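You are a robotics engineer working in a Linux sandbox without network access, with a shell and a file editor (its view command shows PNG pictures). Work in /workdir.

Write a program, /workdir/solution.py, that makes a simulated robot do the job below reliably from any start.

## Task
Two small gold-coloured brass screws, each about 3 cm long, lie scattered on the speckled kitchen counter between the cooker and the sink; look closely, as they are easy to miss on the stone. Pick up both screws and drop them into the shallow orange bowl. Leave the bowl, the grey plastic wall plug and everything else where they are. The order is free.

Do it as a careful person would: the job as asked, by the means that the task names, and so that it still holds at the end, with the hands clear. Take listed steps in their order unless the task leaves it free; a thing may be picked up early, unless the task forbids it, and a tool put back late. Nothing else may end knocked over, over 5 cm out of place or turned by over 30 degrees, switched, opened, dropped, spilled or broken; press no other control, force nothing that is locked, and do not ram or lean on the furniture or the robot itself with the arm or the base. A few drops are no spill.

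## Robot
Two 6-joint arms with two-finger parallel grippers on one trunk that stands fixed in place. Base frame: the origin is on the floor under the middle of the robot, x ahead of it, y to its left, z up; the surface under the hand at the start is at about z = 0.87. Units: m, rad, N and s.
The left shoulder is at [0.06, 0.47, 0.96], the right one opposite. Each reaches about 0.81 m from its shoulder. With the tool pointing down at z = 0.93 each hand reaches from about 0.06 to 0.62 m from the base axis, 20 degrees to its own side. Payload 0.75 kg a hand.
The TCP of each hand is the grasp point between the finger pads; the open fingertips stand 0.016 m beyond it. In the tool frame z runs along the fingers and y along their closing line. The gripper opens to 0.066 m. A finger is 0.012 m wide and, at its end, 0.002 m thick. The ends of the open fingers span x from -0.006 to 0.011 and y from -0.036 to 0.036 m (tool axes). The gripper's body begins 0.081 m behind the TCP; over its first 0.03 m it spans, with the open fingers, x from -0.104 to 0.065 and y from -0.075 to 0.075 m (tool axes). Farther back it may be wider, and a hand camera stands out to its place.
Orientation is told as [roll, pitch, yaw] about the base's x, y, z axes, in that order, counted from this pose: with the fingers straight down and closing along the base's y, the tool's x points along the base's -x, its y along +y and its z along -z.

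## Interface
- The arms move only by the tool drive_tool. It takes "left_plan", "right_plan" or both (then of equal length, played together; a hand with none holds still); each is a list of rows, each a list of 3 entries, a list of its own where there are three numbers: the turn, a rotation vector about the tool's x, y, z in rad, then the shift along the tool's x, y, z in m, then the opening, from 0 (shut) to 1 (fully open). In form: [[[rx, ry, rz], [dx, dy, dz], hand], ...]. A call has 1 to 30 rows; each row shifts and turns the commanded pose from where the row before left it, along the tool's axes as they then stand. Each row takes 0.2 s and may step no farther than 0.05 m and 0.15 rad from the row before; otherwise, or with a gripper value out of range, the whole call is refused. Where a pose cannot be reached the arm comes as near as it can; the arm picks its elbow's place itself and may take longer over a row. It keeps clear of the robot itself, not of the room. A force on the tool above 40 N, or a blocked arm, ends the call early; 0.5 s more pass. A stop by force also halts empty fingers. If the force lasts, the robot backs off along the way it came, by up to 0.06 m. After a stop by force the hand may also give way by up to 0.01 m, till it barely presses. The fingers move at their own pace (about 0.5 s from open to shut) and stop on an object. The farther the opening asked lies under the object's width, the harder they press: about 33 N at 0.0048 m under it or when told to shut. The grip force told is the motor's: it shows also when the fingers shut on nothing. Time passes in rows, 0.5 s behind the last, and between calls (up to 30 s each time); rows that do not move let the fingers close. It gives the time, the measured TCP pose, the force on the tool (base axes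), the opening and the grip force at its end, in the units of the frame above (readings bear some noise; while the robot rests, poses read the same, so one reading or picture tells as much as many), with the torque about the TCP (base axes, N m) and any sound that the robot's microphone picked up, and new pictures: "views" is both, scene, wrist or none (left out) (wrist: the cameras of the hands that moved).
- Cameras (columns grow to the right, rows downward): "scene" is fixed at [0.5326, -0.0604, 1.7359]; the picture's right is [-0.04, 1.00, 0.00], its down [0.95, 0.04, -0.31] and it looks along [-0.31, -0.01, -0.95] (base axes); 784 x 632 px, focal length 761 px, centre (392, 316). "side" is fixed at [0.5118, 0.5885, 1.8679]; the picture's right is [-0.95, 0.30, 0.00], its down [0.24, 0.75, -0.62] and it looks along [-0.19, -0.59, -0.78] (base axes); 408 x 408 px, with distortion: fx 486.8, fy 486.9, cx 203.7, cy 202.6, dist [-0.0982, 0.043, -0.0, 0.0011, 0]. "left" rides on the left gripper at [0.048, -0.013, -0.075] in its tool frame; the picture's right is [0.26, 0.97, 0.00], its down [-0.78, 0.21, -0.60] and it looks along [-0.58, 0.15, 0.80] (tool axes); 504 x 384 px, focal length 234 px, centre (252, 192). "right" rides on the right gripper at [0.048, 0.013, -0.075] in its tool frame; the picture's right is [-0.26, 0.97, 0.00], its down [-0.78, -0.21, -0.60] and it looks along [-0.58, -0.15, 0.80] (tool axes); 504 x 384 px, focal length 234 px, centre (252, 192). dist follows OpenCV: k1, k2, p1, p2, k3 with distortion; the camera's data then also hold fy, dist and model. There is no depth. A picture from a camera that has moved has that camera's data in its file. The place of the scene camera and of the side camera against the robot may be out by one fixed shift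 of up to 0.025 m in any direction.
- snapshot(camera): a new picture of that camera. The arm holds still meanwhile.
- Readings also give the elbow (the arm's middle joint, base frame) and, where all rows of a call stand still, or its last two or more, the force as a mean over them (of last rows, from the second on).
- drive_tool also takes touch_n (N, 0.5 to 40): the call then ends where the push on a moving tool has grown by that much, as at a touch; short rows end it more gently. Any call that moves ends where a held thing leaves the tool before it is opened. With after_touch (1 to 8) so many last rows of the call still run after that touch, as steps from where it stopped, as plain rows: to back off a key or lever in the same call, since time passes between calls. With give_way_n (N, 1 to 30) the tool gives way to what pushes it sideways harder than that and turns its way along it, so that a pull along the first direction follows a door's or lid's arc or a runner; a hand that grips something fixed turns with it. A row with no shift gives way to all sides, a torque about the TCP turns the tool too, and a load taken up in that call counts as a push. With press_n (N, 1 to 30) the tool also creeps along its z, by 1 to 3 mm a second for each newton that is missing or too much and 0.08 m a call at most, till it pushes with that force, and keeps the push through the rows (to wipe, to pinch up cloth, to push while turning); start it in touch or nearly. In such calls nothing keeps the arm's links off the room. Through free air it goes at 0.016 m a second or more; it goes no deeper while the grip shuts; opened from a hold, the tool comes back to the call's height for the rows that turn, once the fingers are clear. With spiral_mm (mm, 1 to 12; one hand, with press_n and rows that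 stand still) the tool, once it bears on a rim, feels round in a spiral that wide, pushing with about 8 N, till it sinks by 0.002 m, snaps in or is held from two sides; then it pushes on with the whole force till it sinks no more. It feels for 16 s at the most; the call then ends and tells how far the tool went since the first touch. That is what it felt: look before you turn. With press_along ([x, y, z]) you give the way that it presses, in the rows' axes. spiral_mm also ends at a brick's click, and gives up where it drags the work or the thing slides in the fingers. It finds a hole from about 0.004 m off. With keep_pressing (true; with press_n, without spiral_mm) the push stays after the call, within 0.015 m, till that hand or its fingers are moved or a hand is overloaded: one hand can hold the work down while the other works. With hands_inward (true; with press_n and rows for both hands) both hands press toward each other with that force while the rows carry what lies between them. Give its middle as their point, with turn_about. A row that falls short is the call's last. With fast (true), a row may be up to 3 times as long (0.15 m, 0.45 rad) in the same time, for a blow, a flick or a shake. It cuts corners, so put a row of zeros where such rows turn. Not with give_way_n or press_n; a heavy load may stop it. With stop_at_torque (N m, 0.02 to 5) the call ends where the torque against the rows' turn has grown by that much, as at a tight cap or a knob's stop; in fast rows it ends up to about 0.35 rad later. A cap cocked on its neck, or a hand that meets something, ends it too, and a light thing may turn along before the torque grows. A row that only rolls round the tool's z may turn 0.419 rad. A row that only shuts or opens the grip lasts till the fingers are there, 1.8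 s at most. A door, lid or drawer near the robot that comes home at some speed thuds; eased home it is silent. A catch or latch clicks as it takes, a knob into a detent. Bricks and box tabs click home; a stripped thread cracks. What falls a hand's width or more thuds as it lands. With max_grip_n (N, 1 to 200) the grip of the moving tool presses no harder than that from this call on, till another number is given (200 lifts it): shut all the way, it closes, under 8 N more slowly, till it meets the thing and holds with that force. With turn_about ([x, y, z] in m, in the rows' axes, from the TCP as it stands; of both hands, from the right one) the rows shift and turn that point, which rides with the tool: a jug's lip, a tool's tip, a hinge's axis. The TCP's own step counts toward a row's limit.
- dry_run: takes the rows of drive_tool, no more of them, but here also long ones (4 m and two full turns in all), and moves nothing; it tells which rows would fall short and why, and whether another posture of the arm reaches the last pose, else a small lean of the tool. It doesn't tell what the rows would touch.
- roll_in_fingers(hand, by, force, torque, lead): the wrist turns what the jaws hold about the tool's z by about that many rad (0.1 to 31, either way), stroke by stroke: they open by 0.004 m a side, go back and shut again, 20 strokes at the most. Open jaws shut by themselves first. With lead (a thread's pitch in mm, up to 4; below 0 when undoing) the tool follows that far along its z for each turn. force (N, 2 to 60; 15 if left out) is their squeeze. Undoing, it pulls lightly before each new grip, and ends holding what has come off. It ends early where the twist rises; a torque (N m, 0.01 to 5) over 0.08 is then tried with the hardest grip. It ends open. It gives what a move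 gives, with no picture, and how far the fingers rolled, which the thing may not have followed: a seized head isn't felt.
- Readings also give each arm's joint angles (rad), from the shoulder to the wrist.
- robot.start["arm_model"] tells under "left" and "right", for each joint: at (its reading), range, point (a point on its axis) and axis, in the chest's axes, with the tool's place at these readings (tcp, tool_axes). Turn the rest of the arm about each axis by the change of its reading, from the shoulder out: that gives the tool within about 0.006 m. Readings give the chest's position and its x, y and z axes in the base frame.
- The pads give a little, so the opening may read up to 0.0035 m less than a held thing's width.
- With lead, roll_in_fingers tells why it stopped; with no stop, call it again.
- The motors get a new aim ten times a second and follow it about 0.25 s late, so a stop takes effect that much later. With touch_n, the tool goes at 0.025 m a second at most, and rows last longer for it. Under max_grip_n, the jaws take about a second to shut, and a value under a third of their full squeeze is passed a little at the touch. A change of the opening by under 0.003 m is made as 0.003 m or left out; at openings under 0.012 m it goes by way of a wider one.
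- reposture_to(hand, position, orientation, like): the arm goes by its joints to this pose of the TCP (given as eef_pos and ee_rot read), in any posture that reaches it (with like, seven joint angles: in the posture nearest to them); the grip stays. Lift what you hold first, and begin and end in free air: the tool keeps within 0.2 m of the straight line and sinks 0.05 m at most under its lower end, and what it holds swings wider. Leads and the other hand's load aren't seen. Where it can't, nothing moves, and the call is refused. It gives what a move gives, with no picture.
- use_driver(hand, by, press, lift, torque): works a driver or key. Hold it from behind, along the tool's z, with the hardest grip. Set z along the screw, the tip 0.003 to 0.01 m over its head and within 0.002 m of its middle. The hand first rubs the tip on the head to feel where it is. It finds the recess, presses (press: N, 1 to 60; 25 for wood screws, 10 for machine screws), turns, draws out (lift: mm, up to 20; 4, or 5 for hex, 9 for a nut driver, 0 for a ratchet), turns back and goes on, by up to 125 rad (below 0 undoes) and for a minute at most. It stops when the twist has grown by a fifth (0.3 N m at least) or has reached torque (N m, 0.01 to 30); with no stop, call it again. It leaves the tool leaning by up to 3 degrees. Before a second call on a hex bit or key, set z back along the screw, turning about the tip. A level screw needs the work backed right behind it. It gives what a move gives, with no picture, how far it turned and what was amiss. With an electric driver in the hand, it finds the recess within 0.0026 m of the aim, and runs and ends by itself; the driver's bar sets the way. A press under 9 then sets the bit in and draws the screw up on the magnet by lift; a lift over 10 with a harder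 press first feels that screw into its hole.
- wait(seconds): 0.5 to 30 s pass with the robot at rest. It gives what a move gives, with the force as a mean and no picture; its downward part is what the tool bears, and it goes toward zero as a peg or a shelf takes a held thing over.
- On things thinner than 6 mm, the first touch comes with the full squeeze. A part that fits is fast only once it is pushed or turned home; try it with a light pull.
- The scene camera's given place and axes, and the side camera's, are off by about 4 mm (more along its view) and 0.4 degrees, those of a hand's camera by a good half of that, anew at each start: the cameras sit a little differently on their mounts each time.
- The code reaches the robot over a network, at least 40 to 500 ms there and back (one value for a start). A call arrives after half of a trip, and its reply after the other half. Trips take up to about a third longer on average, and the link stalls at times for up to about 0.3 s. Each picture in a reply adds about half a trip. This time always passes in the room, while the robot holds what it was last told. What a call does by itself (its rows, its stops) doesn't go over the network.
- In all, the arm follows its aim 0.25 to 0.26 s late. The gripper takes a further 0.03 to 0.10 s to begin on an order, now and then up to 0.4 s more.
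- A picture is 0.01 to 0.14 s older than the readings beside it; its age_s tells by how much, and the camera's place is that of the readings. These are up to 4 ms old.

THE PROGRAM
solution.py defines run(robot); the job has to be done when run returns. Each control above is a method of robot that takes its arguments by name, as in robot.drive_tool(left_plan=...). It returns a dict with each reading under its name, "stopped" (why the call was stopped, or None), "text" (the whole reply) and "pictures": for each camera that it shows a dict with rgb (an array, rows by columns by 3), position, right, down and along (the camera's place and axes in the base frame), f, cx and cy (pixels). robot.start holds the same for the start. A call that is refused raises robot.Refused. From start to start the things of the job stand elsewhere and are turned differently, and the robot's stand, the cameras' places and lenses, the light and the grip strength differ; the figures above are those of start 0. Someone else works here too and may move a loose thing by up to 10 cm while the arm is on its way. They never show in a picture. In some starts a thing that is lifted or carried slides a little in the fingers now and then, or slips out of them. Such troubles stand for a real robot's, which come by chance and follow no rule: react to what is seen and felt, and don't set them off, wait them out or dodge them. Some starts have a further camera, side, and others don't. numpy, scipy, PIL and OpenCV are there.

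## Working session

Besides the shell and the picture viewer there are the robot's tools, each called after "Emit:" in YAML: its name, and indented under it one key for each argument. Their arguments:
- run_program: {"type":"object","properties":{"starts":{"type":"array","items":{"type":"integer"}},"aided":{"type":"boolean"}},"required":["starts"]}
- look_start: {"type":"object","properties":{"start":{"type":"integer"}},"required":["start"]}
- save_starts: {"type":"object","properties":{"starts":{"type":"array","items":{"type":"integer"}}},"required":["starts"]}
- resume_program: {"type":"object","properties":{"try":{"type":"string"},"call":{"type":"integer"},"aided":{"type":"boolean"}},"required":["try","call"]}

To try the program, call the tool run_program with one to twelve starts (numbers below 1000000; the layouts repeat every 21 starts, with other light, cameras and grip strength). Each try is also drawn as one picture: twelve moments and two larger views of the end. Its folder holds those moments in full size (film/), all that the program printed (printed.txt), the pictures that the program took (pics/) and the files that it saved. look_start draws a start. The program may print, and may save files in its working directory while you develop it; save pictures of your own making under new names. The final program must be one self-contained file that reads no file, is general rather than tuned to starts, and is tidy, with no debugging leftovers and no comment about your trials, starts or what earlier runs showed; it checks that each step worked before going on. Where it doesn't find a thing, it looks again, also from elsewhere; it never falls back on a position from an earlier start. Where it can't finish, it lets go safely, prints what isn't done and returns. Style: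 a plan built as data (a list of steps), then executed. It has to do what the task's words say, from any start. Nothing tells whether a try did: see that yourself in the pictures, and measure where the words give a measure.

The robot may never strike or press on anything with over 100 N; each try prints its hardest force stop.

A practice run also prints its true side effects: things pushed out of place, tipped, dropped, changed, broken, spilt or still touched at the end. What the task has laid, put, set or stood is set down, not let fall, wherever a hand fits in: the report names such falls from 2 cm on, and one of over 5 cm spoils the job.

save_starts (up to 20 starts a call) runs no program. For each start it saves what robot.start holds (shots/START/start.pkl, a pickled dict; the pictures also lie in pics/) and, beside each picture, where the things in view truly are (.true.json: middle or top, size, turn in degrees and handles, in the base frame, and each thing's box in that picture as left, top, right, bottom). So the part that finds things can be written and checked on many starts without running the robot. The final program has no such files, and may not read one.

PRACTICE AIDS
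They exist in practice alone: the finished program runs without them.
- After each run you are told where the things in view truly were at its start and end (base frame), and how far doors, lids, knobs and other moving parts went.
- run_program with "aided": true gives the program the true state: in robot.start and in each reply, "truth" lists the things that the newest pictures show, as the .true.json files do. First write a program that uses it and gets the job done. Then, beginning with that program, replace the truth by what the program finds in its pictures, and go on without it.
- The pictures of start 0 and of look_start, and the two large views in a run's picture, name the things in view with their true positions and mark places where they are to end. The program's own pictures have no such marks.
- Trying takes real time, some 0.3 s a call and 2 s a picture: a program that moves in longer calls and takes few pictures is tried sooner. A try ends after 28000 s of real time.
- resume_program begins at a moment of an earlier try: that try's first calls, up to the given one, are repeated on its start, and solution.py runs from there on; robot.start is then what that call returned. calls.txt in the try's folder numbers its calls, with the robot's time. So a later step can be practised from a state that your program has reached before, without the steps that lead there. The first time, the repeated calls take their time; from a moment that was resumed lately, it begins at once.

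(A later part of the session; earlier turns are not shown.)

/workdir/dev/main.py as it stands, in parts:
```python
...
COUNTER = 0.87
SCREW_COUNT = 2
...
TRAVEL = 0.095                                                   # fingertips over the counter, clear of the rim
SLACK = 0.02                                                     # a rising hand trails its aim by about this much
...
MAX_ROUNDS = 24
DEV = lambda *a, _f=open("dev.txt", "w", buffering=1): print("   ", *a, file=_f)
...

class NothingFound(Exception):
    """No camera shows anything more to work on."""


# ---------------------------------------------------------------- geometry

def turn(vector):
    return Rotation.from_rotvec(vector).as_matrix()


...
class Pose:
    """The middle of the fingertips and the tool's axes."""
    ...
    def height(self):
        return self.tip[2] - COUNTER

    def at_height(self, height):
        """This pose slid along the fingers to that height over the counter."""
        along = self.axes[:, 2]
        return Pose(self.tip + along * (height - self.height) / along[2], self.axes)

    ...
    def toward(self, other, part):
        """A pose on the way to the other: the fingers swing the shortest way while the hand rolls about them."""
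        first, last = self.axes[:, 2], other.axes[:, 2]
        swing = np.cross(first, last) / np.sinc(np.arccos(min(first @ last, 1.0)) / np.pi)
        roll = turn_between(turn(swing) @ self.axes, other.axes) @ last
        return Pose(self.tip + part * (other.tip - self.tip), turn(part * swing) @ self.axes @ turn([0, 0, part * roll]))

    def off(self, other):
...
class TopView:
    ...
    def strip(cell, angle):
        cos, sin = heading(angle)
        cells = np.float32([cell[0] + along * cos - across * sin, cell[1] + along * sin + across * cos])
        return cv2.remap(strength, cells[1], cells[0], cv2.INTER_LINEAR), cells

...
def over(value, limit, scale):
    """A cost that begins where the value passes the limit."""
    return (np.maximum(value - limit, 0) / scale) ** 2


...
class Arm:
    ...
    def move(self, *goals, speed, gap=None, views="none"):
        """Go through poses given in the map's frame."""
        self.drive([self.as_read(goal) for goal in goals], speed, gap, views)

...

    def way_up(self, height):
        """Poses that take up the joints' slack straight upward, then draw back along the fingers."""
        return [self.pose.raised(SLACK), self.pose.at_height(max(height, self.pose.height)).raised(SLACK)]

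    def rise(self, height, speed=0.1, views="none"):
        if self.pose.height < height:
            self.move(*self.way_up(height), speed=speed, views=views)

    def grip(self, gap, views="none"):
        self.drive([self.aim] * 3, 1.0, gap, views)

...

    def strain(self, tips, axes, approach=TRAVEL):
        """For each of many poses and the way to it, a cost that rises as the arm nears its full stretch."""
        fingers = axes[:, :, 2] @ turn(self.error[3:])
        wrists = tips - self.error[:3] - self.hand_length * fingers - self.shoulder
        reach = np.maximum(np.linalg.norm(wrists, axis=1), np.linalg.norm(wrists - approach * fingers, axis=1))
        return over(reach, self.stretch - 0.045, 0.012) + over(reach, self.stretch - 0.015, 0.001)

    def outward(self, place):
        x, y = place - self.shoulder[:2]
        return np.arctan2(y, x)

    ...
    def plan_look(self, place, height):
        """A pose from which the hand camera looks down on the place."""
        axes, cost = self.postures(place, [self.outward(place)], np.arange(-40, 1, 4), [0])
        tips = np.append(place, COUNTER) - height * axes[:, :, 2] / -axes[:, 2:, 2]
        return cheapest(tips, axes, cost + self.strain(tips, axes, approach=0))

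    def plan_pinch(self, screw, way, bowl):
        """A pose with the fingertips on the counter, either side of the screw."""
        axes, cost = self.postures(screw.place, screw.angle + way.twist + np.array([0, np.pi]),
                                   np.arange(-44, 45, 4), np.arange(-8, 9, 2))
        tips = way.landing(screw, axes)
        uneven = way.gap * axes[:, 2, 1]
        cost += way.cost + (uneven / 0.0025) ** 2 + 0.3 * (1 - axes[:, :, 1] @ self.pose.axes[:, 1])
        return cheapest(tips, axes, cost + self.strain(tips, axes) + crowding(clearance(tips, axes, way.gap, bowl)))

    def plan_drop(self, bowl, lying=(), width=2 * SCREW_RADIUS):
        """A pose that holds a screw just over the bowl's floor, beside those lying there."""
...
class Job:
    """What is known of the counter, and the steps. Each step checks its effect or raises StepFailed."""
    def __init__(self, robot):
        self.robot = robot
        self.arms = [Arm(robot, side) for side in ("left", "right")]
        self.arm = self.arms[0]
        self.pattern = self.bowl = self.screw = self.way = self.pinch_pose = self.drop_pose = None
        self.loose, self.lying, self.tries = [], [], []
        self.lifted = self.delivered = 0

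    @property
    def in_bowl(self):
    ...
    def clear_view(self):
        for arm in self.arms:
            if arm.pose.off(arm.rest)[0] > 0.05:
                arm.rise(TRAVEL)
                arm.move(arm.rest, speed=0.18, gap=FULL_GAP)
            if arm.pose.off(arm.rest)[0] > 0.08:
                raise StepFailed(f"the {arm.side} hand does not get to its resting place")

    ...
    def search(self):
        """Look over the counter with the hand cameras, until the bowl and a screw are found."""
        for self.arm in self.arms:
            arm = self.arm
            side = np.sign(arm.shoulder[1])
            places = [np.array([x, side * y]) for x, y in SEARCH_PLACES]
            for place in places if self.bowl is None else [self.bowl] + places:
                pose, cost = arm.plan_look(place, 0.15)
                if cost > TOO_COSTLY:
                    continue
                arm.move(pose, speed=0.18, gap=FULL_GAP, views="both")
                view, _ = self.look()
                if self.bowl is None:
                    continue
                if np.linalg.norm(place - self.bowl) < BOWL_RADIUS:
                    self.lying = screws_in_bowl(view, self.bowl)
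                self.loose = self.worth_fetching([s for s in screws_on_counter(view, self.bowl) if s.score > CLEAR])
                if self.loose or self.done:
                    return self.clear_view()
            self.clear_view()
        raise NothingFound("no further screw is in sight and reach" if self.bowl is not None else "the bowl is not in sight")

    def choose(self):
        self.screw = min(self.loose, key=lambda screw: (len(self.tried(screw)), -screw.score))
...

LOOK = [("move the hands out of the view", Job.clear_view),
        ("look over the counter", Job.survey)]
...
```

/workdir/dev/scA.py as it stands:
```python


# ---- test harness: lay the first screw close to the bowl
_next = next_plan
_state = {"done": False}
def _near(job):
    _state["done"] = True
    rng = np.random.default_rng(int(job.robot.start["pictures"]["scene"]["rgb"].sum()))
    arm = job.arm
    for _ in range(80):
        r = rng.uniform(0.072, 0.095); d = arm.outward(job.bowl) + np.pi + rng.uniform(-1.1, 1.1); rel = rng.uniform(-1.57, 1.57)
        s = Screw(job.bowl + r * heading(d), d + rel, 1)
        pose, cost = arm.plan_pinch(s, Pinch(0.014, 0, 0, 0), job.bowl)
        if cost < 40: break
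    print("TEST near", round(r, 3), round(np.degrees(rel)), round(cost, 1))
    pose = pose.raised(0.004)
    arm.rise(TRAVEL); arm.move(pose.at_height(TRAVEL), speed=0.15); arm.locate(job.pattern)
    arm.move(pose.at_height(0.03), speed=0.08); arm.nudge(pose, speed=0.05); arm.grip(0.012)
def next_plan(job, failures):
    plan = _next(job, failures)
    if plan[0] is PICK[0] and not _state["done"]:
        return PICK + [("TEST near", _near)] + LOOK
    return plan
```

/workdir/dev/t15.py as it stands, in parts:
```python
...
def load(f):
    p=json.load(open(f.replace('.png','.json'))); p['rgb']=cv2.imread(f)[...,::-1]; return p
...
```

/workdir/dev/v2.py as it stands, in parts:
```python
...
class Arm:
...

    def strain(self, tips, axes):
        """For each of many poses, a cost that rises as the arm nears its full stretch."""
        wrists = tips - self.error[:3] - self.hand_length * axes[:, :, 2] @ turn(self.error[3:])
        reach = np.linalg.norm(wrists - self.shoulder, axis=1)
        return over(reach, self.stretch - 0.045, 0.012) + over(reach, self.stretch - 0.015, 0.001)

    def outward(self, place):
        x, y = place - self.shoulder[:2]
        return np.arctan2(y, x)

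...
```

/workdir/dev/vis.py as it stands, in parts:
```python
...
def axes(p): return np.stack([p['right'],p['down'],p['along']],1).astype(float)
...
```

```bash
cd /workdir && cat dev/t14.py && python dev/t14.py
```

```text
import sys,pickle,numpy as np,importlib.util,os,time
os.chdir('/tmp')
spec=importlib.util.spec_from_file_location('m','/workdir/dev/main.py'); m=importlib.util.module_from_spec(spec); sys.modules['m']=m; spec.loader.exec_module(m)
os.chdir('/workdir')
from scipy.spatial.transform import Rotation
class R: start=pickle.load(open('shots/0/start.pkl','rb'))
job=m.Job(R); arms=job.arms
def e(p): return np.degrees(Rotation.from_matrix(p.axes@m.TOOL_DOWN).as_euler('ZYX')).round().astype(int)
def show(s):
    p,c,w=min((job.best_pinch(a,s,m.PINCHES) for a in arms),key=lambda t:t[1])
    return f'{w.gap*1e3:.0f}/{np.degrees(w.twist):3.0f} c{c:4.1f} {e(p)[1]:3d} {e(p)[2]:2d}'
job.bowl=np.array([0.9,0.9])
for x,y in ((0.3,0),(0.35,0),(0.37,0.03),(0.45,0),(0.55,0),(0.6,0.1)):
    print(x,y,' | '.join(show(m.Screw(np.array([x,y]),np.radians(a),1)) for a in range(0,180,30)))
job.bowl=bowl=np.array([0.5,0.06])
for d in (180,90,45):
  print('side',d)
  for r in (0.065,0.07,0.08,0.09,0.1,0.115):
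    print('  ',r,' | '.join(show(m.Screw(bowl+r*m.heading(np.radians(d)),np.radians(d+rel),1)) for rel in (0,20,45,70,90)))
t=time.time(); job.cost(arms[0],m.Screw(np.array([.3,.1]),0,1)); print('time',time.time()-t)
# reach margin along the carry
rng=np.random.default_rng(0); worst=[]
for _ in range(150):
    job.bowl=np.array([rng.uniform(.38,.68),rng.uniform(-.1,.25)]); s=m.Screw(np.array([rng.uniform(.27,.55),rng.uniform(-.1,.3)]),rng.uniform(0,3.14),1)
    if np.linalg.norm(s.place-job.bowl)<.07: continue
    a=min(arms,key=lambda a:job.cost(a,s))
    if job.cost(a,s)>60: continue
    up=job.best_pinch(a,s,m.PINCHES)[0].at_height(m.TRAVEL).raised(m.SLACK); d=a.plan_drop(job.bowl)[0].at_height(m.TRAVEL)
    ps=[up.toward(d,k/20) for k in range(21)]
    assert max(ps[-1].off(d))<1e-6 and max(ps[0].off(up))<1e-6
    mg=[a.stretch-np.linalg.norm(p.tip-a.hand_length*p.axes[:,2]-a.shoulder) for p in ps]
    worst.append((min(mg),min(mg[0],mg[-1]),max(x.off(y)[1] for x,y in zip(ps,ps[1:]))*20/max(up.off(d)[1],1e-3)))
w=np.array(worst); print(len(w),'min margin mm',np.sort(w[:,0])[:6].round(3)*1e3,'dip',(w[:,1]-w[:,0]).max()*1e3,'angle ratio',w[:,2].max())
0.3 0 22/  0 c 0.4  -4  0 | 22/  0 c 0.2  -4  0 | 22/  0 c 0.2  -4  0 | 22/  0 c 0.4  -4  0 | 22/  0 c 0.2  -4  0 | 22/  0 c 0.2  -4  0
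0.35 0 22/  0 c 0.6 -12  2 | 22/  0 c 0.2  -8  0 | 22/  0 c 0.3  -8  0 | 22/  0 c 0.5  -8  0 | 22/  0 c 0.3  -8  0 | 22/  0 c 0.2  -8  0
0.37 0.03 22/  0 c 0.4  -8  0 | 22/  0 c 0.6 -16  0 | 22/  0 c 0.6 -16  0 | 22/  0 c 0.5  -8  0 | 22/  0 c 0.2  -4  0 | 22/  0 c 0.2  -4  0
0.45 0 22/  0 c 1.6 -24 -2 | 22/  0 c 0.8 -20  0 | 22/  0 c 0.9 -20  0 | 22/  0 c 1.4 -20  2 | 22/  0 c 0.9 -20  0 | 22/  0 c 0.8 -20  0
0.55 0 22/  0 c 4.6 -44 -8 | 22/  0 c 2.7 -36  2 | 22/  0 c 2.9 -36 -2 | 22/  0 c 5.1 -44  8 | 22/  0 c 2.9 -36  2 | 22/  0 c 2.7 -36 -2
0.6 0.1 22/  0 c 2.5 -32 -4 | 24/-29 c 5.6 -32 -4 | 42/ 90 c 7.8 -28  0 | 22/  0 c 4.7 -40  8 | 22/  0 c 2.2 -32  2 | 22/  0 c 1.8 -28  0
side 180
   0.065 16/  0 c 9.5 -44  2 | 24/-29 c88.7 -44  8 | 34/-54 c60.7 -44  8 | 34/-54 c166.8 -44 -8 | 42/ 90 c12.9 -44  0
   0.07 22/  0 c 5.9 -44  0 | 16/  0 c 9.8 -44 -8 | 34/-54 c13.3 -44  2 | 34/-54 c19.7 -44 -8 | 42/ 90 c10.1 -40  0
   0.08 22/  0 c 2.2 -32  0 | 22/  0 c 4.6 -44 -4 | 24/-29 c 7.2 -44 -2 | 34/-54 c10.0 -40  0 | 42/ 90 c 7.3 -20  0
   0.09 22/  0 c 0.7 -16  0 | 22/  0 c 2.2 -32  0 | 22/  0 c 4.5 -44 -6 | 24/-29 c 7.3 -44 -4 | 42/ 90 c 6.3  -8  0
   0.1 22/  0 c 0.3  -4  0 | 22/  0 c 1.2 -20  0 | 22/  0 c 2.8 -36 -2 | 22/  0 c 5.4 -44 -8 | 42/ 90 c 6.3  -4  0
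   0.115 22/  0 c 0.2  -4  0 | 22/  0 c 0.4  -4  0 | 22/  0 c 1.0 -20  0 | 22/  0 c 1.6 -20 -4 | 22/  0 c 1.9  -4  6
side 90
   0.065 16/  0 c 9.8 -44  2 | 24/-29 c89.2 -44  8 | 34/-54 c61.1 -44  8 | 34/-54 c166.9 -44 -8 | 42/ 90 c13.2 -44  0
   0.07 22/  0 c 6.3 -44  0 | 16/  0 c10.0 -44 -8 | 34/-54 c13.8 -44  2 | 34/-54 c19.7 -44 -8 | 42/ 90 c10.4 -40  0
   0.08 22/  0 c 2.6 -32  0 | 22/  0 c 4.7 -44 -4 | 24/-29 c 7.4 -44 -2 | 34/-54 c10.2 -40  0 | 42/ 90 c 7.7 -20  0
   0.09 22/  0 c 1.0 -16  0 | 22/  0 c 2.3 -32  0 | 22/  0 c 4.6 -44 -6 | 24/-29 c 7.3 -44 -4 | 42/ 90 c 6.7  -8  0
   0.1 22/  0 c 0.7  -8  0 | 22/  0 c 1.1 -20  0 | 22/  0 c 2.8 -36 -2 | 22/  0 c 5.3 -44 -8 | 42/ 90 c 6.7  -8  0
   0.115 22/  0 c 0.6  -4  0 | 22/  0 c 0.3  -4  0 | 22/  0 c 0.7 -16 -2 | 22/  0 c 1.4 -20 -4 | 22/  0 c 1.6  -4 -6
side 45
   0.065 24/-29 c171.5 -24 -4 | 24/ 29 c171.5 -24  2 | 22/  0 c168.7 -24  4 | 22/  0 c167.8 -20  0 | 22/  0 c167.6 -16  2
   0.07 24/-29 c171.5 -24 -4 | 16/  0 c29.5 -44  6 | 24/-29 c80.4 -44  8 | 34/-54 c55.3 -44  8 | 22/  0 c167.6 -16  2
   0.08 24/ 29 c12.5 -44  4 | 22/  0 c 9.4 -44  8 | 16/  0 c10.0 -44 -6 | 24/-29 c26.8 -44 -8 | 34/-54 c37.7 -44 -4
   0.09 24/ 29 c 8.1 -40  6 | 24/ 29 c 8.9 -44 -6 | 22/  0 c 5.2 -44 -4 | 24/-29 c 8.0 -44 -2 | 34/-54 c11.2 -44  2
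   0.1 24/ 29 c 7.6 -36  8 | 24/ 29 c 6.7 -40 -2 | 22/  0 c 3.5 -36  0 | 22/  0 c 5.5 -44 -8 | 24/-29 c 7.8 -44 -6
   0.115 34/ 54 c 8.3 -28  0 | 24/ 29 c 5.3 -28  4 | 22/  0 c 2.5 -28  4 | 22/  0 c 1.8 -24 -2 | 22/  0 c 2.1 -20 -6
time 0.19635820388793945
139 min margin mm [-4.  5. 18. 29. 30. 30.] dip 0.0 angle ratio 1.0235780332499507
```

```bash
cd /workdir && cp dev/main.py dev/main_v5.py && python - <<'EOF'
p='dev/main.py'; s=open(p).read()
old=s[s.index("    def way_up(self, height):"):s.index("    def grip(self, gap")]
new='''    def way_up(self, height):
        """Poses that take up the joints' slack straight upward, then draw back along the fingers to that height."""
        pose = self.pose
        return [pose.raised(SLACK), pose.at_height(height).raised(SLACK)] if pose.height < height else []

    def rise(self, height, speed=0.1, views="none"):
        if self.way_up(height):
            self.move(*self.way_up(height), speed=speed, views=views)

'''
s=s.replace(old,new)
old=s[s.index("    def strain(self"):s.index("    def outward(self")]
new='''    def strain(self, tips, axes):
        """For each of many poses and the way up from it, a cost that rises as the arm nears its full stretch."""
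        fingers = axes[:, :, 2] @ turn(self.error[3:])
        wrists = tips - self.error[:3] - self.hand_length * fingers - self.shoulder
        raised = wrists + fingers * np.maximum(COUNTER + TRAVEL - tips[:, 2:], 0) / fingers[:, 2:] + (0, 0, SLACK)
        reach = np.maximum(np.linalg.norm(wrists, axis=1), np.linalg.norm(raised, axis=1))
        return over(reach, self.stretch - 0.04, 0.012) + over(reach, self.stretch - 0.01, 0.001)

'''
s=s.replace(old,new)
s=s.replace("self.strain(tips, axes, approach=0)","self.strain(tips, axes)")
open(p,'w').write(s)
EOF
python dev/t14.py; python - <<'EOF'
import sys,pickle,numpy as np,importlib.util,os
for f in ('main_v5','main'):
    os.chdir('/tmp')
    spec=importlib.util.spec_from_file_location('m',f'/workdir/dev/{f}.py'); m=importlib.util.module_from_spec(spec); sys.modules['m']=m; spec.loader.exec_module(m)
    os.chdir('/workdir')
    class R: start=pickle.load(open('shots/0/start.pkl','rb'))
    job=m.Job(R); print(f, job.arms[0].stretch, job.arms[0].hand_length)
    for x in (0.5,0.55,0.6,0.63,0.66,0.68,0.7):
        print(x,[round(min(a.plan_drop(np.array([x,y]))[1] for a in job.arms),1) for y in (0,0.05,0.1,0.15,0.2)])
    print([round(job.arms[0].plan_look(np.array(p),0.15)[1],1) for p in m.SEARCH_PLACES])
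EOF
```

```text
0.3 0 22/  0 c 0.4  -8  0 | 22/  0 c 0.2  -4  0 | 22/  0 c 0.2  -4  0 | 22/  0 c 0.4  -4  0 | 22/  0 c 0.2  -4  0 | 22/  0 c 0.2  -4  0
0.35 0 22/  0 c 0.6 -12  2 | 22/  0 c 0.3  -8  0 | 22/  0 c 0.3  -8  0 | 22/  0 c 0.6  -8  2 | 22/  0 c 0.3  -8  0 | 22/  0 c 0.3  -8  0
0.37 0.03 22/  0 c 0.4  -8  0 | 22/  0 c 0.6 -16  0 | 22/  0 c 0.6 -16  0 | 22/  0 c 0.5  -8  0 | 22/  0 c 0.3  -8  0 | 22/  0 c 0.2  -8  0
0.45 0 22/  0 c 1.6 -24  4 | 22/  0 c 0.8 -20  0 | 22/  0 c 0.9 -20  0 | 22/  0 c 1.5 -20  4 | 22/  0 c 0.9 -20  0 | 22/  0 c 0.8 -20  0
0.55 0 22/  0 c 4.2 -40 -8 | 22/  0 c 2.5 -36  0 | 22/  0 c 2.7 -36 -2 | 22/  0 c 4.9 -40  8 | 22/  0 c 2.7 -36  2 | 22/  0 c 2.5 -36  0
0.6 0.1 22/  0 c 2.2 -32 -2 | 24/-29 c 5.4 -32 -2 | 42/ 90 c 7.5 -28  0 | 22/  0 c 4.3 -36  8 | 22/  0 c 2.1 -28  4 | 22/  0 c 1.5 -28  0
side 180
   0.065 16/  0 c 9.5 -44  2 | 24/-29 c88.7 -44  8 | 34/-54 c60.7 -44  8 | 34/-54 c166.8 -44 -8 | 42/ 90 c12.9 -44  0
   0.07 22/  0 c 5.9 -44  0 | 16/  0 c 9.8 -44 -8 | 34/-54 c13.3 -44  2 | 34/-54 c19.6 -44 -8 | 42/ 90 c10.1 -40  0
   0.08 22/  0 c 2.2 -32  0 | 22/  0 c 4.6 -44 -4 | 24/-29 c 7.2 -44 -2 | 34/-54 c10.0 -40  0 | 42/ 90 c 7.3 -20  0
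   0.09 22/  0 c 0.7 -16  0 | 22/  0 c 2.2 -32  0 | 22/  0 c 4.5 -44 -6 | 24/-29 c 7.3 -44 -4 | 42/ 90 c 6.3  -8  0
   0.1 22/  0 c 0.3  -8  0 | 22/  0 c 1.2 -20  0 | 22/  0 c 2.8 -36 -2 | 22/  0 c 5.4 -44 -8 | 42/ 90 c 6.3  -8  0
   0.115 22/  0 c 0.2  -4  0 | 22/  0 c 0.5  -8  0 | 22/  0 c 0.9 -20  0 | 22/  0 c 1.6 -20 -4 | 22/  0 c 1.9  -4  6
side 90
   0.065 16/  0 c 9.8 -44  2 | 24/-29 c89.2 -44  8 | 34/-54 c61.1 -44  8 | 34/-54 c166.9 -44 -8 | 42/ 90 c13.2 -44  0
   0.07 22/  0 c 6.3 -44  0 | 16/  0 c10.0 -44 -8 | 34/-54 c13.8 -44  2 | 34/-54 c19.7 -44 -8 | 42/ 90 c10.4 -40  0
   0.08 22/  0 c 2.6 -32  0 | 22/  0 c 4.7 -44 -4 | 24/-29 c 7.4 -44 -2 | 34/-54 c10.2 -40  0 | 42/ 90 c 7.7 -20  0
   0.09 22/  0 c 1.0 -16  0 | 22/  0 c 2.3 -32  0 | 22/  0 c 4.6 -44 -6 | 24/-29 c 7.3 -44 -4 | 42/ 90 c 6.8 -12  0
   0.1 22/  0 c 0.7  -8  0 | 22/  0 c 1.1 -20  0 | 22/  0 c 2.8 -36 -2 | 22/  0 c 5.3 -44 -8 | 42/ 90 c 6.7  -8  0
   0.115 22/  0 c 0.7  -8  0 | 22/  0 c 0.3  -4  0 | 22/  0 c 0.7 -16 -2 | 22/  0 c 1.4 -20 -4 | 22/  0 c 1.6  -4 -6
side 45
   0.065 24/-29 c171.5 -24 -4 | 24/ 29 c171.6 -24  2 | 22/  0 c168.7 -24  4 | 22/  0 c167.8 -20  0 | 22/  0 c167.7 -20  0
   0.07 24/-29 c171.5 -24 -4 | 16/  0 c33.6 -44  8 | 24/-29 c119.1 -44  8 | 34/-54 c137.1 -44  8 | 22/  0 c167.7 -20  0
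   0.08 24/ 29 c13.5 -44  4 | 22/  0 c11.4 -44  8 | 16/  0 c10.4 -44 -6 | 24/-29 c48.3 -44 -8 | 34/-54 c60.9 -44 -4
   0.09 24/ 29 c 8.2 -40  8 | 24/ 29 c 8.9 -44 -6 | 22/  0 c 5.2 -44 -4 | 24/-29 c 8.3 -44 -2 | 34/-54 c11.4 -44  2
   0.1 24/ 29 c 8.0 -36  8 | 24/ 29 c 6.7 -40 -2 | 22/  0 c 3.6 -36  0 | 22/  0 c 5.5 -44 -8 | 24/-29 c 7.8 -44 -6
   0.115 34/ 54 c 8.4 -32  0 | 24/ 29 c 5.3 -28  4 | 22/  0 c 2.7 -28  6 | 22/  0 c 1.8 -24 -2 | 22/  0 c 2.1 -24 -6
time 0.21396446228027344
139 min margin mm [ 5. 24. 26. 30. 30. 31.] dip 0.0 angle ratio 1.02246806396531
main_v5 0.6058226059316905 0.2157174504143291
0.5 [np.float64(1.0), np.float64(0.5), np.float64(0.3), np.float64(0.3), np.float64(0.2)]
0.55 [np.float64(3.5), np.float64(1.1), np.float64(0.6), np.float64(0.4), np.float64(0.3)]
0.6 [np.float64(8.5), np.float64(4.1), np.float64(1.6), np.float64(0.7), np.float64(0.5)]
0.63 [np.float64(13.8), np.float64(7.4), np.float64(3.6), np.float64(1.5), np.float64(0.7)]
0.66 [np.float64(22.3), np.float64(12.2), np.float64(7.0), np.float64(3.6), np.float64(1.9)]
0.68 [np.float64(28.3), np.float64(18.1), np.float64(9.7), np.float64(6.1), np.float64(3.2)]
0.7 [np.float64(78.0), np.float64(24.1), np.float64(13.9), np.float64(8.5), np.float64(5.6)]
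[np.float64(0.0), np.float64(0.0), np.float64(0.1), np.float64(0.8), np.float64(0.1), np.float64(0.0)]
main 0.6058226059316905 0.2157174504143291
0.5 [np.float64(0.9), np.float64(0.5), np.float64(0.3), np.float64(0.2), np.float64(0.2)]
0.55 [np.float64(3.0), np.float64(0.9), np.float64(0.6), np.float64(0.4), np.float64(0.3)]
0.6 [np.float64(7.8), np.float64(3.5), np.float64(1.3), np.float64(0.7), np.float64(0.5)]
0.63 [np.float64(12.5), np.float64(6.7), np.float64(3.0), np.float64(1.3), np.float64(0.7)]
0.66 [np.float64(20.5), np.float64(11.1), np.float64(6.3), np.float64(3.1), np.float64(1.4)]
0.68 [np.float64(26.7), np.float64(15.4), np.float64(8.7), np.float64(5.3), np.float64(2.8)]
0.7 [np.float64(38.2), np.float64(21.7), np.float64(12.6), np.float64(7.7), np.float64(4.9)]
[np.float64(0.0), np.float64(0.0), np.float64(0.3), np.float64(0.8), np.float64(0.3), np.float64(0.0)]
```

```bash
cd /workdir && cat dev/main.py dev/scA.py > solution.py && python -c "import solution" && rm -f dev.txt
```

```text
(no output)
```

Emit:
run_program:
  starts: [100,101,103,104,106,107,109,111]

```text
start 100: the program ran to its end; ended at 158 s after 71 calls; force stops 0; side effects: none; picture: runs/021_start100/film.png
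truly, at the start (base frame, m): wood screw middle [0.317, 0.02, 0.873], turned 87.0 degrees; bowl middle [0.484, -0.071, 0.896], turned 105.0 degrees; wood screw middle [0.336, -0.185, 0.873], turned 19.0 degrees; wall plug middle [0.46, -0.228, 0.873], turned -30.0 degrees
truly, at the end (base frame, m): wood screw middle [0.491, -0.082, 0.878], turned 133.0 degrees; bowl middle [0.484, -0.071, 0.896], turned 105.0 degrees; wood screw middle [0.459, -0.077, 0.878], turned -52.0 degrees; milk jug middle [0.633, 0.451, 0.94], turned -110.0 degrees; wall plug middle [0.46, -0.228, 0.873], turned -30.0 degrees; back right burner knob middle [0.264, 0.47, 0.735], turned to 0.0 degrees (shut 0.0, open 160.0); front right burner knob middle [0.264, 0.37, 0.735], turned to 0.0 degrees (shut 0.0, open 160.0); back left burner knob middle [0.264, 0.57, 0.735], turned to 0.0 degrees (shut 0.0, open 160.0)
truly, parts that move: back right burner knob turns from 0 (shut) to 160 (open) degrees: 0 at the start, 0 to 0 on the way, 0 at the end; back left burner knob turns from 0 (shut) to 160 (open) degrees: 0 at the start, 0 to 0 on the way, 0 at the end; front right burner knob turns from 0 (shut) to 160 (open) degrees: 0 at the start, 0 to 0 on the way, 0 at the end; pot cupboard door turns from 0 (shut) to 95 (open) degrees: 0 at the start, 0 to 0 on the way, 0 at the end
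TEST near 0.078 -27 6.1
Done: both screws are in the bowl.

start 101: the program ran to its end; ended at 123 s after 61 calls; force stops 0; side effects: none; picture: runs/021_start101/film.png
truly, at the start (base frame, m): wood screw middle [0.286, 0.089, 0.873], turned -145.0 degrees; bowl middle [0.41, 0.105, 0.896], turned 63.0 degrees; wood screw middle [0.281, 0.031, 0.873], turned -155.0 degrees; wall plug middle [0.416, -0.16, 0.873], turned -30.0 degrees; front right burner knob middle [0.264, 0.37, 0.735], turned to 0.0 degrees (shut 0.0, open 160.0)
truly, at the end (base frame, m): wood screw middle [0.408, 0.045, 0.878], turned 35.0 degrees; bowl middle [0.407, 0.021, 0.896], turned 64.0 degrees; wood screw middle [0.394, 0.015, 0.878], turned -138.0 degrees; milk jug middle [0.633, 0.451, 0.94], turned -110.0 degrees; back right burner knob middle [0.264, 0.47, 0.735], turned to 0.0 degrees (shut 0.0, open 160.0); back left burner knob middle [0.264, 0.57, 0.735], turned to 0.0 degrees (shut 0.0, open 160.0); front right burner knob middle [0.264, 0.37, 0.735], turned to 0.0 degrees (shut 0.0, open 160.0); wall plug middle [0.416, -0.16, 0.873], turned -30.0 degrees
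truly, parts that move: front right burner knob turns from 0 (shut) to 160 (open) degrees: 0 at the start, 0 to 0 on the way, 0 at the end; back right burner knob turns from 0 (shut) to 160 (open) degrees: 0 at the start, 0 to 0 on the way, 0 at the end; back left burner knob turns from 0 (shut) to 160 (open) degrees: 0 at the start, 0 to 0 on the way, 0 at the end; pot cupboard door turns from 0 (shut) to 95 (open) degrees: 0 at the start, 0 to 0 on the way, 0 at the end
TEST near 0.082 7 2.7
Done: both screws are in the bowl.

start 103: the program ran to its end; ended at 122 s after 62 calls; force stops 0; side effects: none; picture: runs/021_start103/film.png
truly, at the start (base frame, m): wood screw middle [0.333, 0.208, 0.873], turned -106.0 degrees; bowl middle [0.57, 0.104, 0.896], turned 15.0 degrees; wood screw middle [0.336, 0.171, 0.873], turned 118.0 degrees; front right burner knob middle [0.264, 0.37, 0.735], turned to 0.0 degrees (shut 0.0, open 160.0); milk jug middle [0.633, 0.451, 0.94], turned -110.0 degrees; back right burner knob middle [0.264, 0.47, 0.735], turned to 0.0 degrees (shut 0.0, open 160.0); wall plug middle [0.46, -0.016, 0.873], turned -30.0 degrees
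truly, at the end (base frame, m): wood screw middle [0.561, 0.112, 0.878], turned 63.0 degrees; bowl middle [0.57, 0.104, 0.896], turned 15.0 degrees; wood screw middle [0.579, 0.111, 0.878], turned 55.0 degrees; milk jug middle [0.633, 0.451, 0.94], turned -110.0 degrees; back right burner knob middle [0.264, 0.47, 0.735], turned to 0.0 degrees (shut 0.0, open 160.0); front right burner knob middle [0.264, 0.37, 0.735], turned to 0.0 degrees (shut 0.0, open 160.0); back left burner knob middle [0.264, 0.57, 0.735], turned to 0.0 degrees (shut 0.0, open 160.0)
truly, parts that move: front right burner knob turns from 0 (shut) to 160 (open) degrees: 0 at the start, 0 to 0 on the way, 0 at the end; back right burner knob turns from 0 (shut) to 160 (open) degrees: 0 at the start, 0 to 0 on the way, 0 at the end; back left burner knob turns from 0 (shut) to 160 (open) degrees: 0 at the start, 0 to 0 on the way, 0 at the end; pot cupboard door turns from 0 (shut) to 95 (open) degrees: 0 at the start, 0 to 0 on the way, 0 at the end
TEST near 0.073 10 5.9
Done: both screws are in the bowl.

start 104: the program ran to its end; ended at 141 s after 70 calls; force stops 0; side effects: none; picture: runs/021_start104/film.png
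truly, at the start (base frame, m): wood screw middle [0.324, 0.249, 0.873], turned -17.0 degrees; bowl middle [0.494, 0.128, 0.896], turned -144.0 degrees; wood screw middle [0.334, 0.065, 0.873], turned -29.0 degrees; front right burner knob middle [0.264, 0.37, 0.735], turned to 0.0 degrees (shut 0.0, open 160.0); milk jug middle [0.633, 0.451, 0.94], turned -110.0 degrees; back right burner knob middle [0.264, 0.47, 0.735], turned to 0.0 degrees (shut 0.0, open 160.0); wall plug middle [0.46, -0.015, 0.873], turned -30.0 degrees; back left burner knob middle [0.264, 0.57, 0.735], turned to 0.0 degrees (shut 0.0, open 160.0)
truly, at the end (base frame, m): wood screw middle [0.492, 0.139, 0.878], turned 50.0 degrees; bowl middle [0.494, 0.128, 0.896], turned -144.0 degrees; wood screw middle [0.49, 0.118, 0.878], turned 52.0 degrees; back right burner knob middle [0.264, 0.47, 0.735], turned to 0.0 degrees (shut 0.0, open 160.0); back left burner knob middle [0.264, 0.57, 0.735], turned to 0.0 degrees (shut 0.0, open 160.0); milk jug middle [0.633, 0.451, 0.94], turned -110.0 degrees; front right burner knob middle [0.264, 0.37, 0.735], turned to 0.0 degrees (shut 0.0, open 160.0)
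truly, parts that move: front right burner knob turns from 0 (shut) to 160 (open) degrees: 0 at the start, 0 to 0 on the way, 0 at the end; back right burner knob turns from 0 (shut) to 160 (open) degrees: 0 at the start, 0 to 0 on the way, 0 at the end; back left burner knob turns from 0 (shut) to 160 (open) degrees: 0 at the start, 0 to 0 on the way, 0 at the end; pot cupboard door turns from 0 (shut) to 95 (open) degrees: 0 at the start, 0 to 0 on the way, 0 at the end
TEST near 0.083 29 4.4
Done: both screws are in the bowl.

start 106: the program ran to its end; ended at 115 s after 63 calls; force stops 0; side effects: none; picture: runs/021_start106/film.png
truly, at the start (base frame, m): wood screw middle [0.374, 0.22, 0.873], turned 19.0 degrees; bowl middle [0.491, 0.202, 0.896], turned 95.0 degrees; wood screw middle [0.357, 0.139, 0.873], turned 66.0 degrees; front right burner knob middle [0.314, 0.42, 0.735], turned to 0.0 degrees (shut 0.0, open 160.0)
truly, at the end (base frame, m): wood screw middle [0.479, 0.191, 0.878], turned 70.0 degrees; bowl middle [0.491, 0.202, 0.896], turned 95.0 degrees; wood screw middle [0.49, 0.216, 0.878], turned 58.0 degrees; back right burner knob middle [0.314, 0.52, 0.735], turned to 0.0 degrees (shut 0.0, open 160.0); front right burner knob middle [0.314, 0.42, 0.735], turned to 0.0 degrees (shut 0.0, open 160.0); back left burner knob middle [0.314, 0.62, 0.735], turned to 0.0 degrees (shut 0.0, open 160.0); milk jug middle [0.683, 0.501, 0.94], turned -110.0 degrees
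truly, parts that move: front right burner knob turns from 0 (shut) to 160 (open) degrees: 0 at the start, 0 to 0 on the way, 0 at the end; back right burner knob turns from 0 (shut) to 160 (open) degrees: 0 at the start, 0 to 0 on the way, 0 at the end; back left burner knob turns from 0 (shut) to 160 (open) degrees: 0 at the start, 0 to 0 on the way, 0 at the end; pot cupboard door turns from 0 (shut) to 95 (open) degrees: 0 at the start, 0 to 0 on the way, 0 at the end
TEST near 0.081 37 5.6
Done: both screws are in the bowl.

start 107: the program ran to its end; ended at 140 s after 60 calls; force stops 0; side effects: none; picture: runs/021_start107/film.png
truly, at the start (base frame, m): wood screw middle [0.31, 0.073, 0.873], turned 155.0 degrees; bowl middle [0.492, 0.058, 0.896], turned 72.0 degrees; wood screw middle [0.308, 0.016, 0.873], turned 114.0 degrees; wall plug middle [0.46, -0.113, 0.873], turned -30.0 degrees; front right burner knob middle [0.264, 0.37, 0.735], turned to 0.0 degrees (shut 0.0, open 160.0)
truly, at the end (base frame, m): wood screw middle [0.479, 0.048, 0.878], turned -134.0 degrees; bowl middle [0.492, 0.058, 0.896], turned 71.0 degrees; wood screw middle [0.497, 0.067, 0.878], turned 48.0 degrees; milk jug middle [0.633, 0.451, 0.94], turned -110.0 degrees; back right burner knob middle [0.264, 0.47, 0.735], turned to 0.0 degrees (shut 0.0, open 160.0); front right burner knob middle [0.264, 0.37, 0.735], turned to 0.0 degrees (shut 0.0, open 160.0)
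truly, parts that move: front right burner knob turns from 0 (shut) to 160 (open) degrees: 0 at the start, 0 to 0 on the way, 0 at the end; back right burner knob turns from 0 (shut) to 160 (open) degrees: 0 at the start, 0 to 0 on the way, 0 at the end; back left burner knob turns from 0 (shut) to 160 (open) degrees: 0 at the start, 0 to 0 on the way, 0 at the end; front left burner knob turns from 0 (shut) to 160 (open) degrees: 0 at the start, 0 to 0 on the way, 0 at the end; pot cupboard door turns from 0 (shut) to 95 (open) degrees: 0 at the start, 0 to 0 on the way, 0 at the end
TEST near 0.083 -1 1.9
Done: both screws are in the bowl.

start 109: the program ran to its end; ended at 122 s after 62 calls; force stops 0; side effects: none; picture: runs/021_start109/film.png
truly, at the start (base frame, m): wood screw middle [0.355, -0.171, 0.873], turned 41.0 degrees; bowl middle [0.604, -0.095, 0.896], turned -98.0 degrees; wood screw middle [0.352, -0.262, 0.873], turned 153.0 degrees; wall plug middle [0.51, -0.271, 0.873], turned -30.0 degrees; milk jug middle [0.683, 0.401, 0.94], turned -110.0 degrees; front left burner knob middle [0.314, 0.62, 0.735], turned to 0.0 degrees (shut 0.0, open 160.0); sponge middle [0.55, -0.51, 0.729]
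truly, at the end (base frame, m): wood screw middle [0.606, -0.089, 0.878], turned -54.0 degrees; bowl middle [0.604, -0.095, 0.896], turned -98.0 degrees; wood screw middle [0.608, -0.113, 0.878], turned 127.0 degrees; wall plug middle [0.51, -0.271, 0.873], turned -30.0 degrees; front left burner knob middle [0.314, 0.62, 0.735], turned to 0.0 degrees (shut 0.0, open 160.0); milk jug middle [0.683, 0.401, 0.94], turned -110.0 degrees
truly, parts that move: front left burner knob turns from 0 (shut) to 160 (open) degrees: 0 at the start, 0 to 0 on the way, 0 at the end; left sink cupboard door turns from 0 (shut) to 95 (open) degrees: 0 at the start, 0 to 0 on the way, 0 at the end; back left burner knob turns from 0 (shut) to 160 (open) degrees: 0 at the start, 0 to 0 on the way, 0 at the end; back right burner knob turns from 0 (shut) to 160 (open) degrees: 0 at the start, 0 to 0 on the way, 0 at the end; front right burner knob turns from 0 (shut) to 160 (open) degrees: 0 at the start, 0 to 0 on the way, 0 at the end; pot cupboard door turns from 0 (shut) to 95 (open) degrees: 0 at the start, 0 to 0 on the way, 0 at the end
TEST near 0.082 29 4.5
Done: both screws are in the bowl.

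start 111: the program ran to its end; ended at 121 s after 54 calls; force stops 0; side effects: none; picture: runs/021_start111/film.png
truly, at the start (base frame, m): wood screw middle [0.324, 0.204, 0.873], turned 169.0 degrees; bowl middle [0.542, 0.193, 0.896], turned -110.0 degrees; wood screw middle [0.338, 0.021, 0.873], turned 28.0 degrees; milk jug middle [0.633, 0.451, 0.94], turned -110.0 degrees; front right burner knob middle [0.264, 0.37, 0.735], turned to 0.0 degrees (shut 0.0, open 160.0); wall plug middle [0.46, -0.022, 0.873], turned -30.0 degrees; back right burner knob middle [0.264, 0.47, 0.735], turned to 0.0 degrees (shut 0.0, open 160.0)
truly, at the end (base frame, m): wood screw middle [0.491, 0.138, 0.878], turned -129.0 degrees; bowl middle [0.482, 0.12, 0.896], turned -109.0 degrees; wood screw middle [0.476, 0.114, 0.878], turned 51.0 degrees; milk jug middle [0.633, 0.451, 0.94], turned -110.0 degrees; back right burner knob middle [0.264, 0.47, 0.735], turned to 0.0 degrees (shut 0.0, open 160.0); back left burner knob middle [0.264, 0.57, 0.735], turned to 0.0 degrees (shut 0.0, open 160.0); front right burner knob middle [0.264, 0.37, 0.735], turned to 0.0 degrees (shut 0.0, open 160.0)
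truly, parts that move: front right burner knob turns from 0 (shut) to 160 (open) degrees: 0 at the start, 0 to 0 on the way, 0 at the end; back right burner knob turns from 0 (shut) to 160 (open) degrees: 0 at the start, 0 to 0 on the way, 0 at the end; back left burner knob turns from 0 (shut) to 160 (open) degrees: 0 at the start, 0 to 0 on the way, 0 at the end; pot cupboard door turns from 0 (shut) to 95 (open) degrees: 0 at the start, 0 to 0 on the way, 0 at the end
TEST near 0.094 9 0.9
Done: both screws are in the bowl.
```

```bash
cd /workdir && python dev/summ.py 021 | cut -c1-330; for s in 101 111; do echo "--- $s"; grep -v "^    reg\|^    bars\|in bowl\|miss" runs/021_start$s/dev.txt | cut -c1-150 | python -c "
import sys,re,numpy as np
L=sys.stdin.read().splitlines(); last=None
for i,l in enumerate(L):
    if l.strip().startswith('bowl'):
        b=np.array(l[l.index('[')+1:l.index(']')].split(),float)
        if last is not None and np.linalg.norm(b-last)>0.02 and int(re.search(r'sectors (\d+)',l).group(1))>=14: print('\n'.join(L[max(0,i-8):i+6])); print('...')
        if int(re.search(r'sectors (\d+)',l).group(1))>=14: last=b
"; done; grep -h "bowl middle" runs/014_start101/*.txt runs/014_start111/*.txt | cut -c1-260 | head
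```

```text
021_start100 Fmax 30 regmin (13, 13) cnt 00111232 w 059,059,055,055,059,055,055 drop ['0.38', '0.38'] cost 9.95 bowlmove [0.1 0.  0. ]
    touch [(5, '2.2 0.2 0.0 h -0.2 / 0.0'), (5, '0.5 0.6 -0.3 h 2.1 / 2.1'), (6, '3.2 1.6 -0.2 h 5.6 / 4.9')] [] 
021_start101 Fmax 25 regmin (9, 9) cnt 001122 w 059,059,061,061,059,061,061 drop ['0.33', '0.33'] cost 4.59 bowlmove [83.8  0.4  0.4]
    touch [(5, '0.6 -0.6 -0.3 h 1.5 / 1.7'), (5, '-0.3 1.3 0.3 h 0.8 / 1.3'), (7, '2.1 -3.3 0.6 h 2.9 / 4.5')] [] 
021_start103 Fmax 30 regmin (7, 7) cnt 002111 w 057,057,06,06,057,06,06 drop ['0.65', '0.65'] cost 8.12 bowlmove [0.1 0.  0.1]
    touch [(6, '0.0 1.4 0.1 h -2.0 / 0.0'), (6, '0.8 0.8 -0.0 h -2.7 / 0.0'), (6, '3.5 1.9 0.7 h 6.4 / 4.9')] [] 
021_start104 Fmax 30 regmin (10, 10) cnt 0011122 w 057,057,06,06,05,055,055 drop ['0.25', '0.25'] cost 7.99 bowlmove [0.  0.1 0.1]
    touch [(9, '0.9 -1.9 0.3 h -2.3 / 0.0'), (6, '-0.3 -0.7 0.1 h -2.6 / 0.0'), (7, '3.2 -2.0 -0.3 h 4.7 / 5.2')] [] 
021_start106 Fmax 21 regmin (10, 10) cnt 001122 w 057,057,061,061,057,061,061 drop ['0.19', '0.2'] cost 5.15 bowlmove [0.1 0.  0.1]
    touch [(6, '-0.6 0.4 0.4 h -2.6 / 0.0'), (6, '1.4 -0.5 0.5 h 0.4 / 2.1'), (6, '3.1 -1.6 0.1 h 3.1 / 3.2')] [] 
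021_start107 Fmax 25 regmin (6, 6) cnt 002132 w 058,058,061,061,058,061,061 drop ['0.44', '0.44'] cost 2.79 bowlmove [0.1 0.1 0. ]
    touch [(6, '-0.3 -0.5 -0.1 h -0.8 / 0.0'), (5, '1.6 -0.4 -0.4 h -0.8 / 0.0'), (5, '-0.9 0.7 0.5 h 2.9 / 3.2')] [] 
021_start109 Fmax 31 regmin (95, 95) cnt 003122 w 057,057,061,061,057,061,061 drop ['1.37', '2.06'] cost 6.61 bowlmove [0.2 0.2 0.1]
    touch [(4, '0.0 -0.7 0.2 h 2.0 / 0.0'), (4, '-1.4 -0.9 0.2 h 1.8 / 0.0'), (8, '2.6 -3.3 0.6 h 5.9 / 4.2')] [] 
021_start111 Fmax 27 regmin (13, 13) cnt 001122 w 057,057,057,057,057,057,057 drop ['0.25', '0.25'] cost 1.13 bowlmove [ 0.1 93.6  0.1]
    touch [(4, '-0.4 -1.6 -0.3 h 2.2 / 0.4'), (4, '-0.9 -0.3 -0.2 h 3.9 / 2.4'), (4, '0.8 -0.9 -0.1 h 1.9 / 0.0')] [] 
--- 101
    == choose a screw and a hand
    == hover over the screw
    cost 0.49 0.022 0.0 [-55. -12.   2.]
    t10.9 left at [0.2591 0.1002 0.9648] lag [-2.3  2.9 -0.2] [0.4 0.1 0.4] F [-5.8, 12.8, -2.5] w 0.0659 g0.1 None []
    bowl [0.3979 0.101 ] sectors 26 out 0.00
    cost 0.38 0.022 0.0 [-55. -12.   2.]
    == line the fingers up with it
    t13.3 left at [0.2711 0.0846 0.9144] lag [-0.3 -1.8  4.4] [-0.2 -0.4 -0.4] F [-0.8, -1.9, 5.6] w 0.0241 g0.1 None []
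    bowl [0.3955 0.0313] sectors 31 out 0.00
    t15.4 left at [0.2748 0.0838 0.8928] lag [ 0.6 -1.8  5.2] [-0.4 -0.5 -0.4] F [-0.1, -0.9, 6.1] w 0.0212 g0.0 None []
    bowl [0.3947 0.0164] sectors 32 out 0.00
    == touch the counter
    t17.5 left at [0.2776 0.0806 0.8769] lag [ 0.9 -1.4  5.3] [-0.4 -0.5 -0.1] F [0.0, -1.2, 4.9] w 0.0212 g0.1 None []
    t18.5 left at [0.2781 0.0805 0.8745] lag [ 1.3 -1.5  5.9] [-0.5 -0.5 -0.1] F [-0.2, -1.8, 6.2] w 0.0212 g0.0 None []
...
--- 111
    == choose a screw and a hand
    == hover over the screw
    cost 1.1 0.022 0.0 [-13. -20.  -0.]
    t44.8 left at [0.4183 0.2377 0.9654] lag [-2.1  3.2  0.4] [-0.1  0.4 -0. ] F [-11.1, 9.6, -2.6] w 0.0656 g0.1 None []
    bowl [0.5347 0.1922] sectors 36 out 0.00
    cost 1.13 0.022 0.0 [-13. -24.   0.]
    == line the fingers up with it
    t47.4 left at [0.4394 0.2283 0.9152] lag [ 1.1 -2.1  5.2] [-0.3 -0.5 -0.3] F [-3.2, 2.7, 2.6] w 0.0235 g0.1 None []
    bowl [0.4752 0.1197] sectors 36 out 0.00
    t49.7 left at [0.4458 0.2276 0.8941] lag [ 1.3 -3.2  7.3] [-0.3 -0.7 -0.4] F [2.6, -2.5, 5.8] w 0.0235 g0.0 None []
    bowl [0.4753 0.1196] sectors 36 out 0.00
    == touch the counter
    t52.0 left at [0.4509 0.2278 0.8741] lag [-1.5 -2.2  3.9] [-0.2 -0.4 -0.2] F [-6.4, 1.7, 3.4] w 0.0235 g0.1 None []
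    t53.2 left at [0.4513 0.2276 0.8741] lag [-1.1 -2.4  6.9] [-0.3 -0.4 -0.2] F [-7.7, 3.6, 9.8] w 0.0235 g0.3 None []
...
```

```bash
cd /workdir && cp dev/main.py dev/main_v6.py && python - <<'EOF'
p='dev/main.py'; s=open(p).read()
s=s.replace('''class NothingFound(Exception):
    """No camera shows anything more to work on."""


''','')
s=s.replace('''        self.lifted = self.delivered = 0
''','''        self.lifted = self.delivered = 0
        self.searched_in_vain = False
''')
s=s.replace('''        for self.arm in self.arms:
            arm = self.arm
            side = np.sign(arm.shoulder[1])
''','''        for arm in self.arms:
            self.arm, side = arm, np.sign(arm.shoulder[1])
''')
s=s.replace('''                if self.loose or self.done:
                    return self.clear_view()
            self.clear_view()
        raise NothingFound("no further screw is in sight and reach" if self.bowl is not None else "the bowl is not in sight")
''','''                if self.loose or self.done:
                    self.clear_view()
                    return
            self.clear_view()
        self.searched_in_vain = True
''')
s=s[:s.index('LOOK = [("move the hands')]+'''# ---------------------------------------------------------------- the plan

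CLEAR_HANDS = [("move the hands clear", Job.clear_view)]
LOOK = CLEAR_HANDS + [("look over the counter", Job.survey)]
SEARCH = [("look again with the hand cameras", Job.search)]
PICK = [("choose a screw and a hand", Job.choose),
        ("hover over the screw", Job.hover),
        ("line the fingers up with it", Job.line_up),
        ("touch the counter", Job.touch_down),
        ("pinch the screw", Job.pinch),
        ("lift it", Job.lift)]
DROP = [("carry it over the bowl", Job.carry),
        ("lower it into the bowl", Job.lower),
        ("let it go", Job.release)]
PUT_BACK = [("lay the screw back on the counter", Job.put_back)]


def next_plan(job, failures):
    """The steps that lead on from the present state, after so many failed plans in a row; none at the end."""
    if job.arm.holding:
        return (DROP if failures % 3 else PUT_BACK) + LOOK
    if failures or job.pattern is None:
        return LOOK
    if job.done or job.searched_in_vain:
        return []
    return PICK + DROP + LOOK if job.loose else SEARCH


def execute(job, plan):
    """Take the steps in order up to the first that fails, and tell whether all of them worked."""
    for name, step in plan:
        DEV("==", name)
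        try:
            step(job)
        except (StepFailed, job.robot.Refused) as failure:
            print(f"Could not {name}: {failure}.")
            DEV("== FAILED", failure)
            return False
    return True


def run(robot):
    job, failures = Job(robot), 0
    for _ in range(MAX_ROUNDS):
        plan = next_plan(job, failures)
        if not plan:
            break
        failures = 0 if execute(job, plan) else failures + 1
    execute(job, (PUT_BACK if job.arm.holding else []) + CLEAR_HANDS)
    if job.done:
        print("Done: both screws are in the bowl.")
    elif job.bowl is None:
        print("Not done: the bowl is not in sight.")
    else:
        trouble = "no other is in sight and reach" if job.searched_in_vain else "too many tries failed"
        print(f"Not done: {job.in_bowl} of {SCREW_COUNT} screws are known to be in the bowl; {trouble}.")
'''
s=s.replace('''        return Pose(self.tip + part * (other.tip - self.tip), turn(part * swing) @ self.axes @ turn([0, 0, part * roll]))
''','''        axes = turn(part * swing) @ self.axes @ turn([0, 0, part * roll])
        return Pose(self.tip + part * (other.tip - self.tip), axes)
''')
open(p,'w').write(s)
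EOF
cat > dev/build.sh <<'EOF'
#!/bin/sh
cd /workdir && grep -v 'DEV' dev/main.py > solution.py && python -B -c "import solution" && wc -l solution.py && awk 'length>120{print FILENAME": "FNR": "length}' solution.py; md5sum solution.py
EOF
chmod +x dev/build.sh; dev/build.sh; python -m pyflakes solution.py 2>&1 | head; python - <<'EOF'
import ast,collections
src=open('/workdir/solution.py').read(); t=ast.parse(src)
names=collections.Counter(n.id for n in ast.walk(t) if isinstance(n,ast.Name) and isinstance(n.ctx,ast.Load))
attrs=collections.Counter(n.attr for n in ast.walk(t) if isinstance(n,ast.Attribute) and isinstance(n.ctx,ast.Load))
for n in ast.walk(t):
    if isinstance(n,(ast.FunctionDef,ast.ClassDef)) and not names[n.name] and not attrs[n.name]: print('unused def',n.name)
    if isinstance(n,ast.Name) and isinstance(n.ctx,ast.Store) and not names[n.id] and not attrs[n.id] and n.id!='_': print('unused name',n.id,n.lineno)
    if isinstance(n,ast.Attribute) and isinstance(n.ctx,ast.Store) and not attrs[n.attr]: print('unused attr',n.attr,n.lineno)
    if isinstance(n,ast.FunctionDef):
        loads={m.id for m in ast.walk(n) if isinstance(m,ast.Name) and isinstance(m.ctx,ast.Load)}
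        for m in ast.walk(n):
            if isinstance(m,ast.Name) and isinstance(m.ctx,ast.Store) and m.id not in loads and m.id!='_': print('unused local',n.name,m.id)
        for a in n.args.args:
            if a.arg not in loads: print('unused arg',n.name,a.arg)
EOF
```

```text
896 solution.py
b893c191e119d8a0ccd090f87ddbc74c  solution.py
python3.13: No module named pyflakes
unused def run
unused def __init__
unused def __init__
unused def __init__
unused def __init__
```

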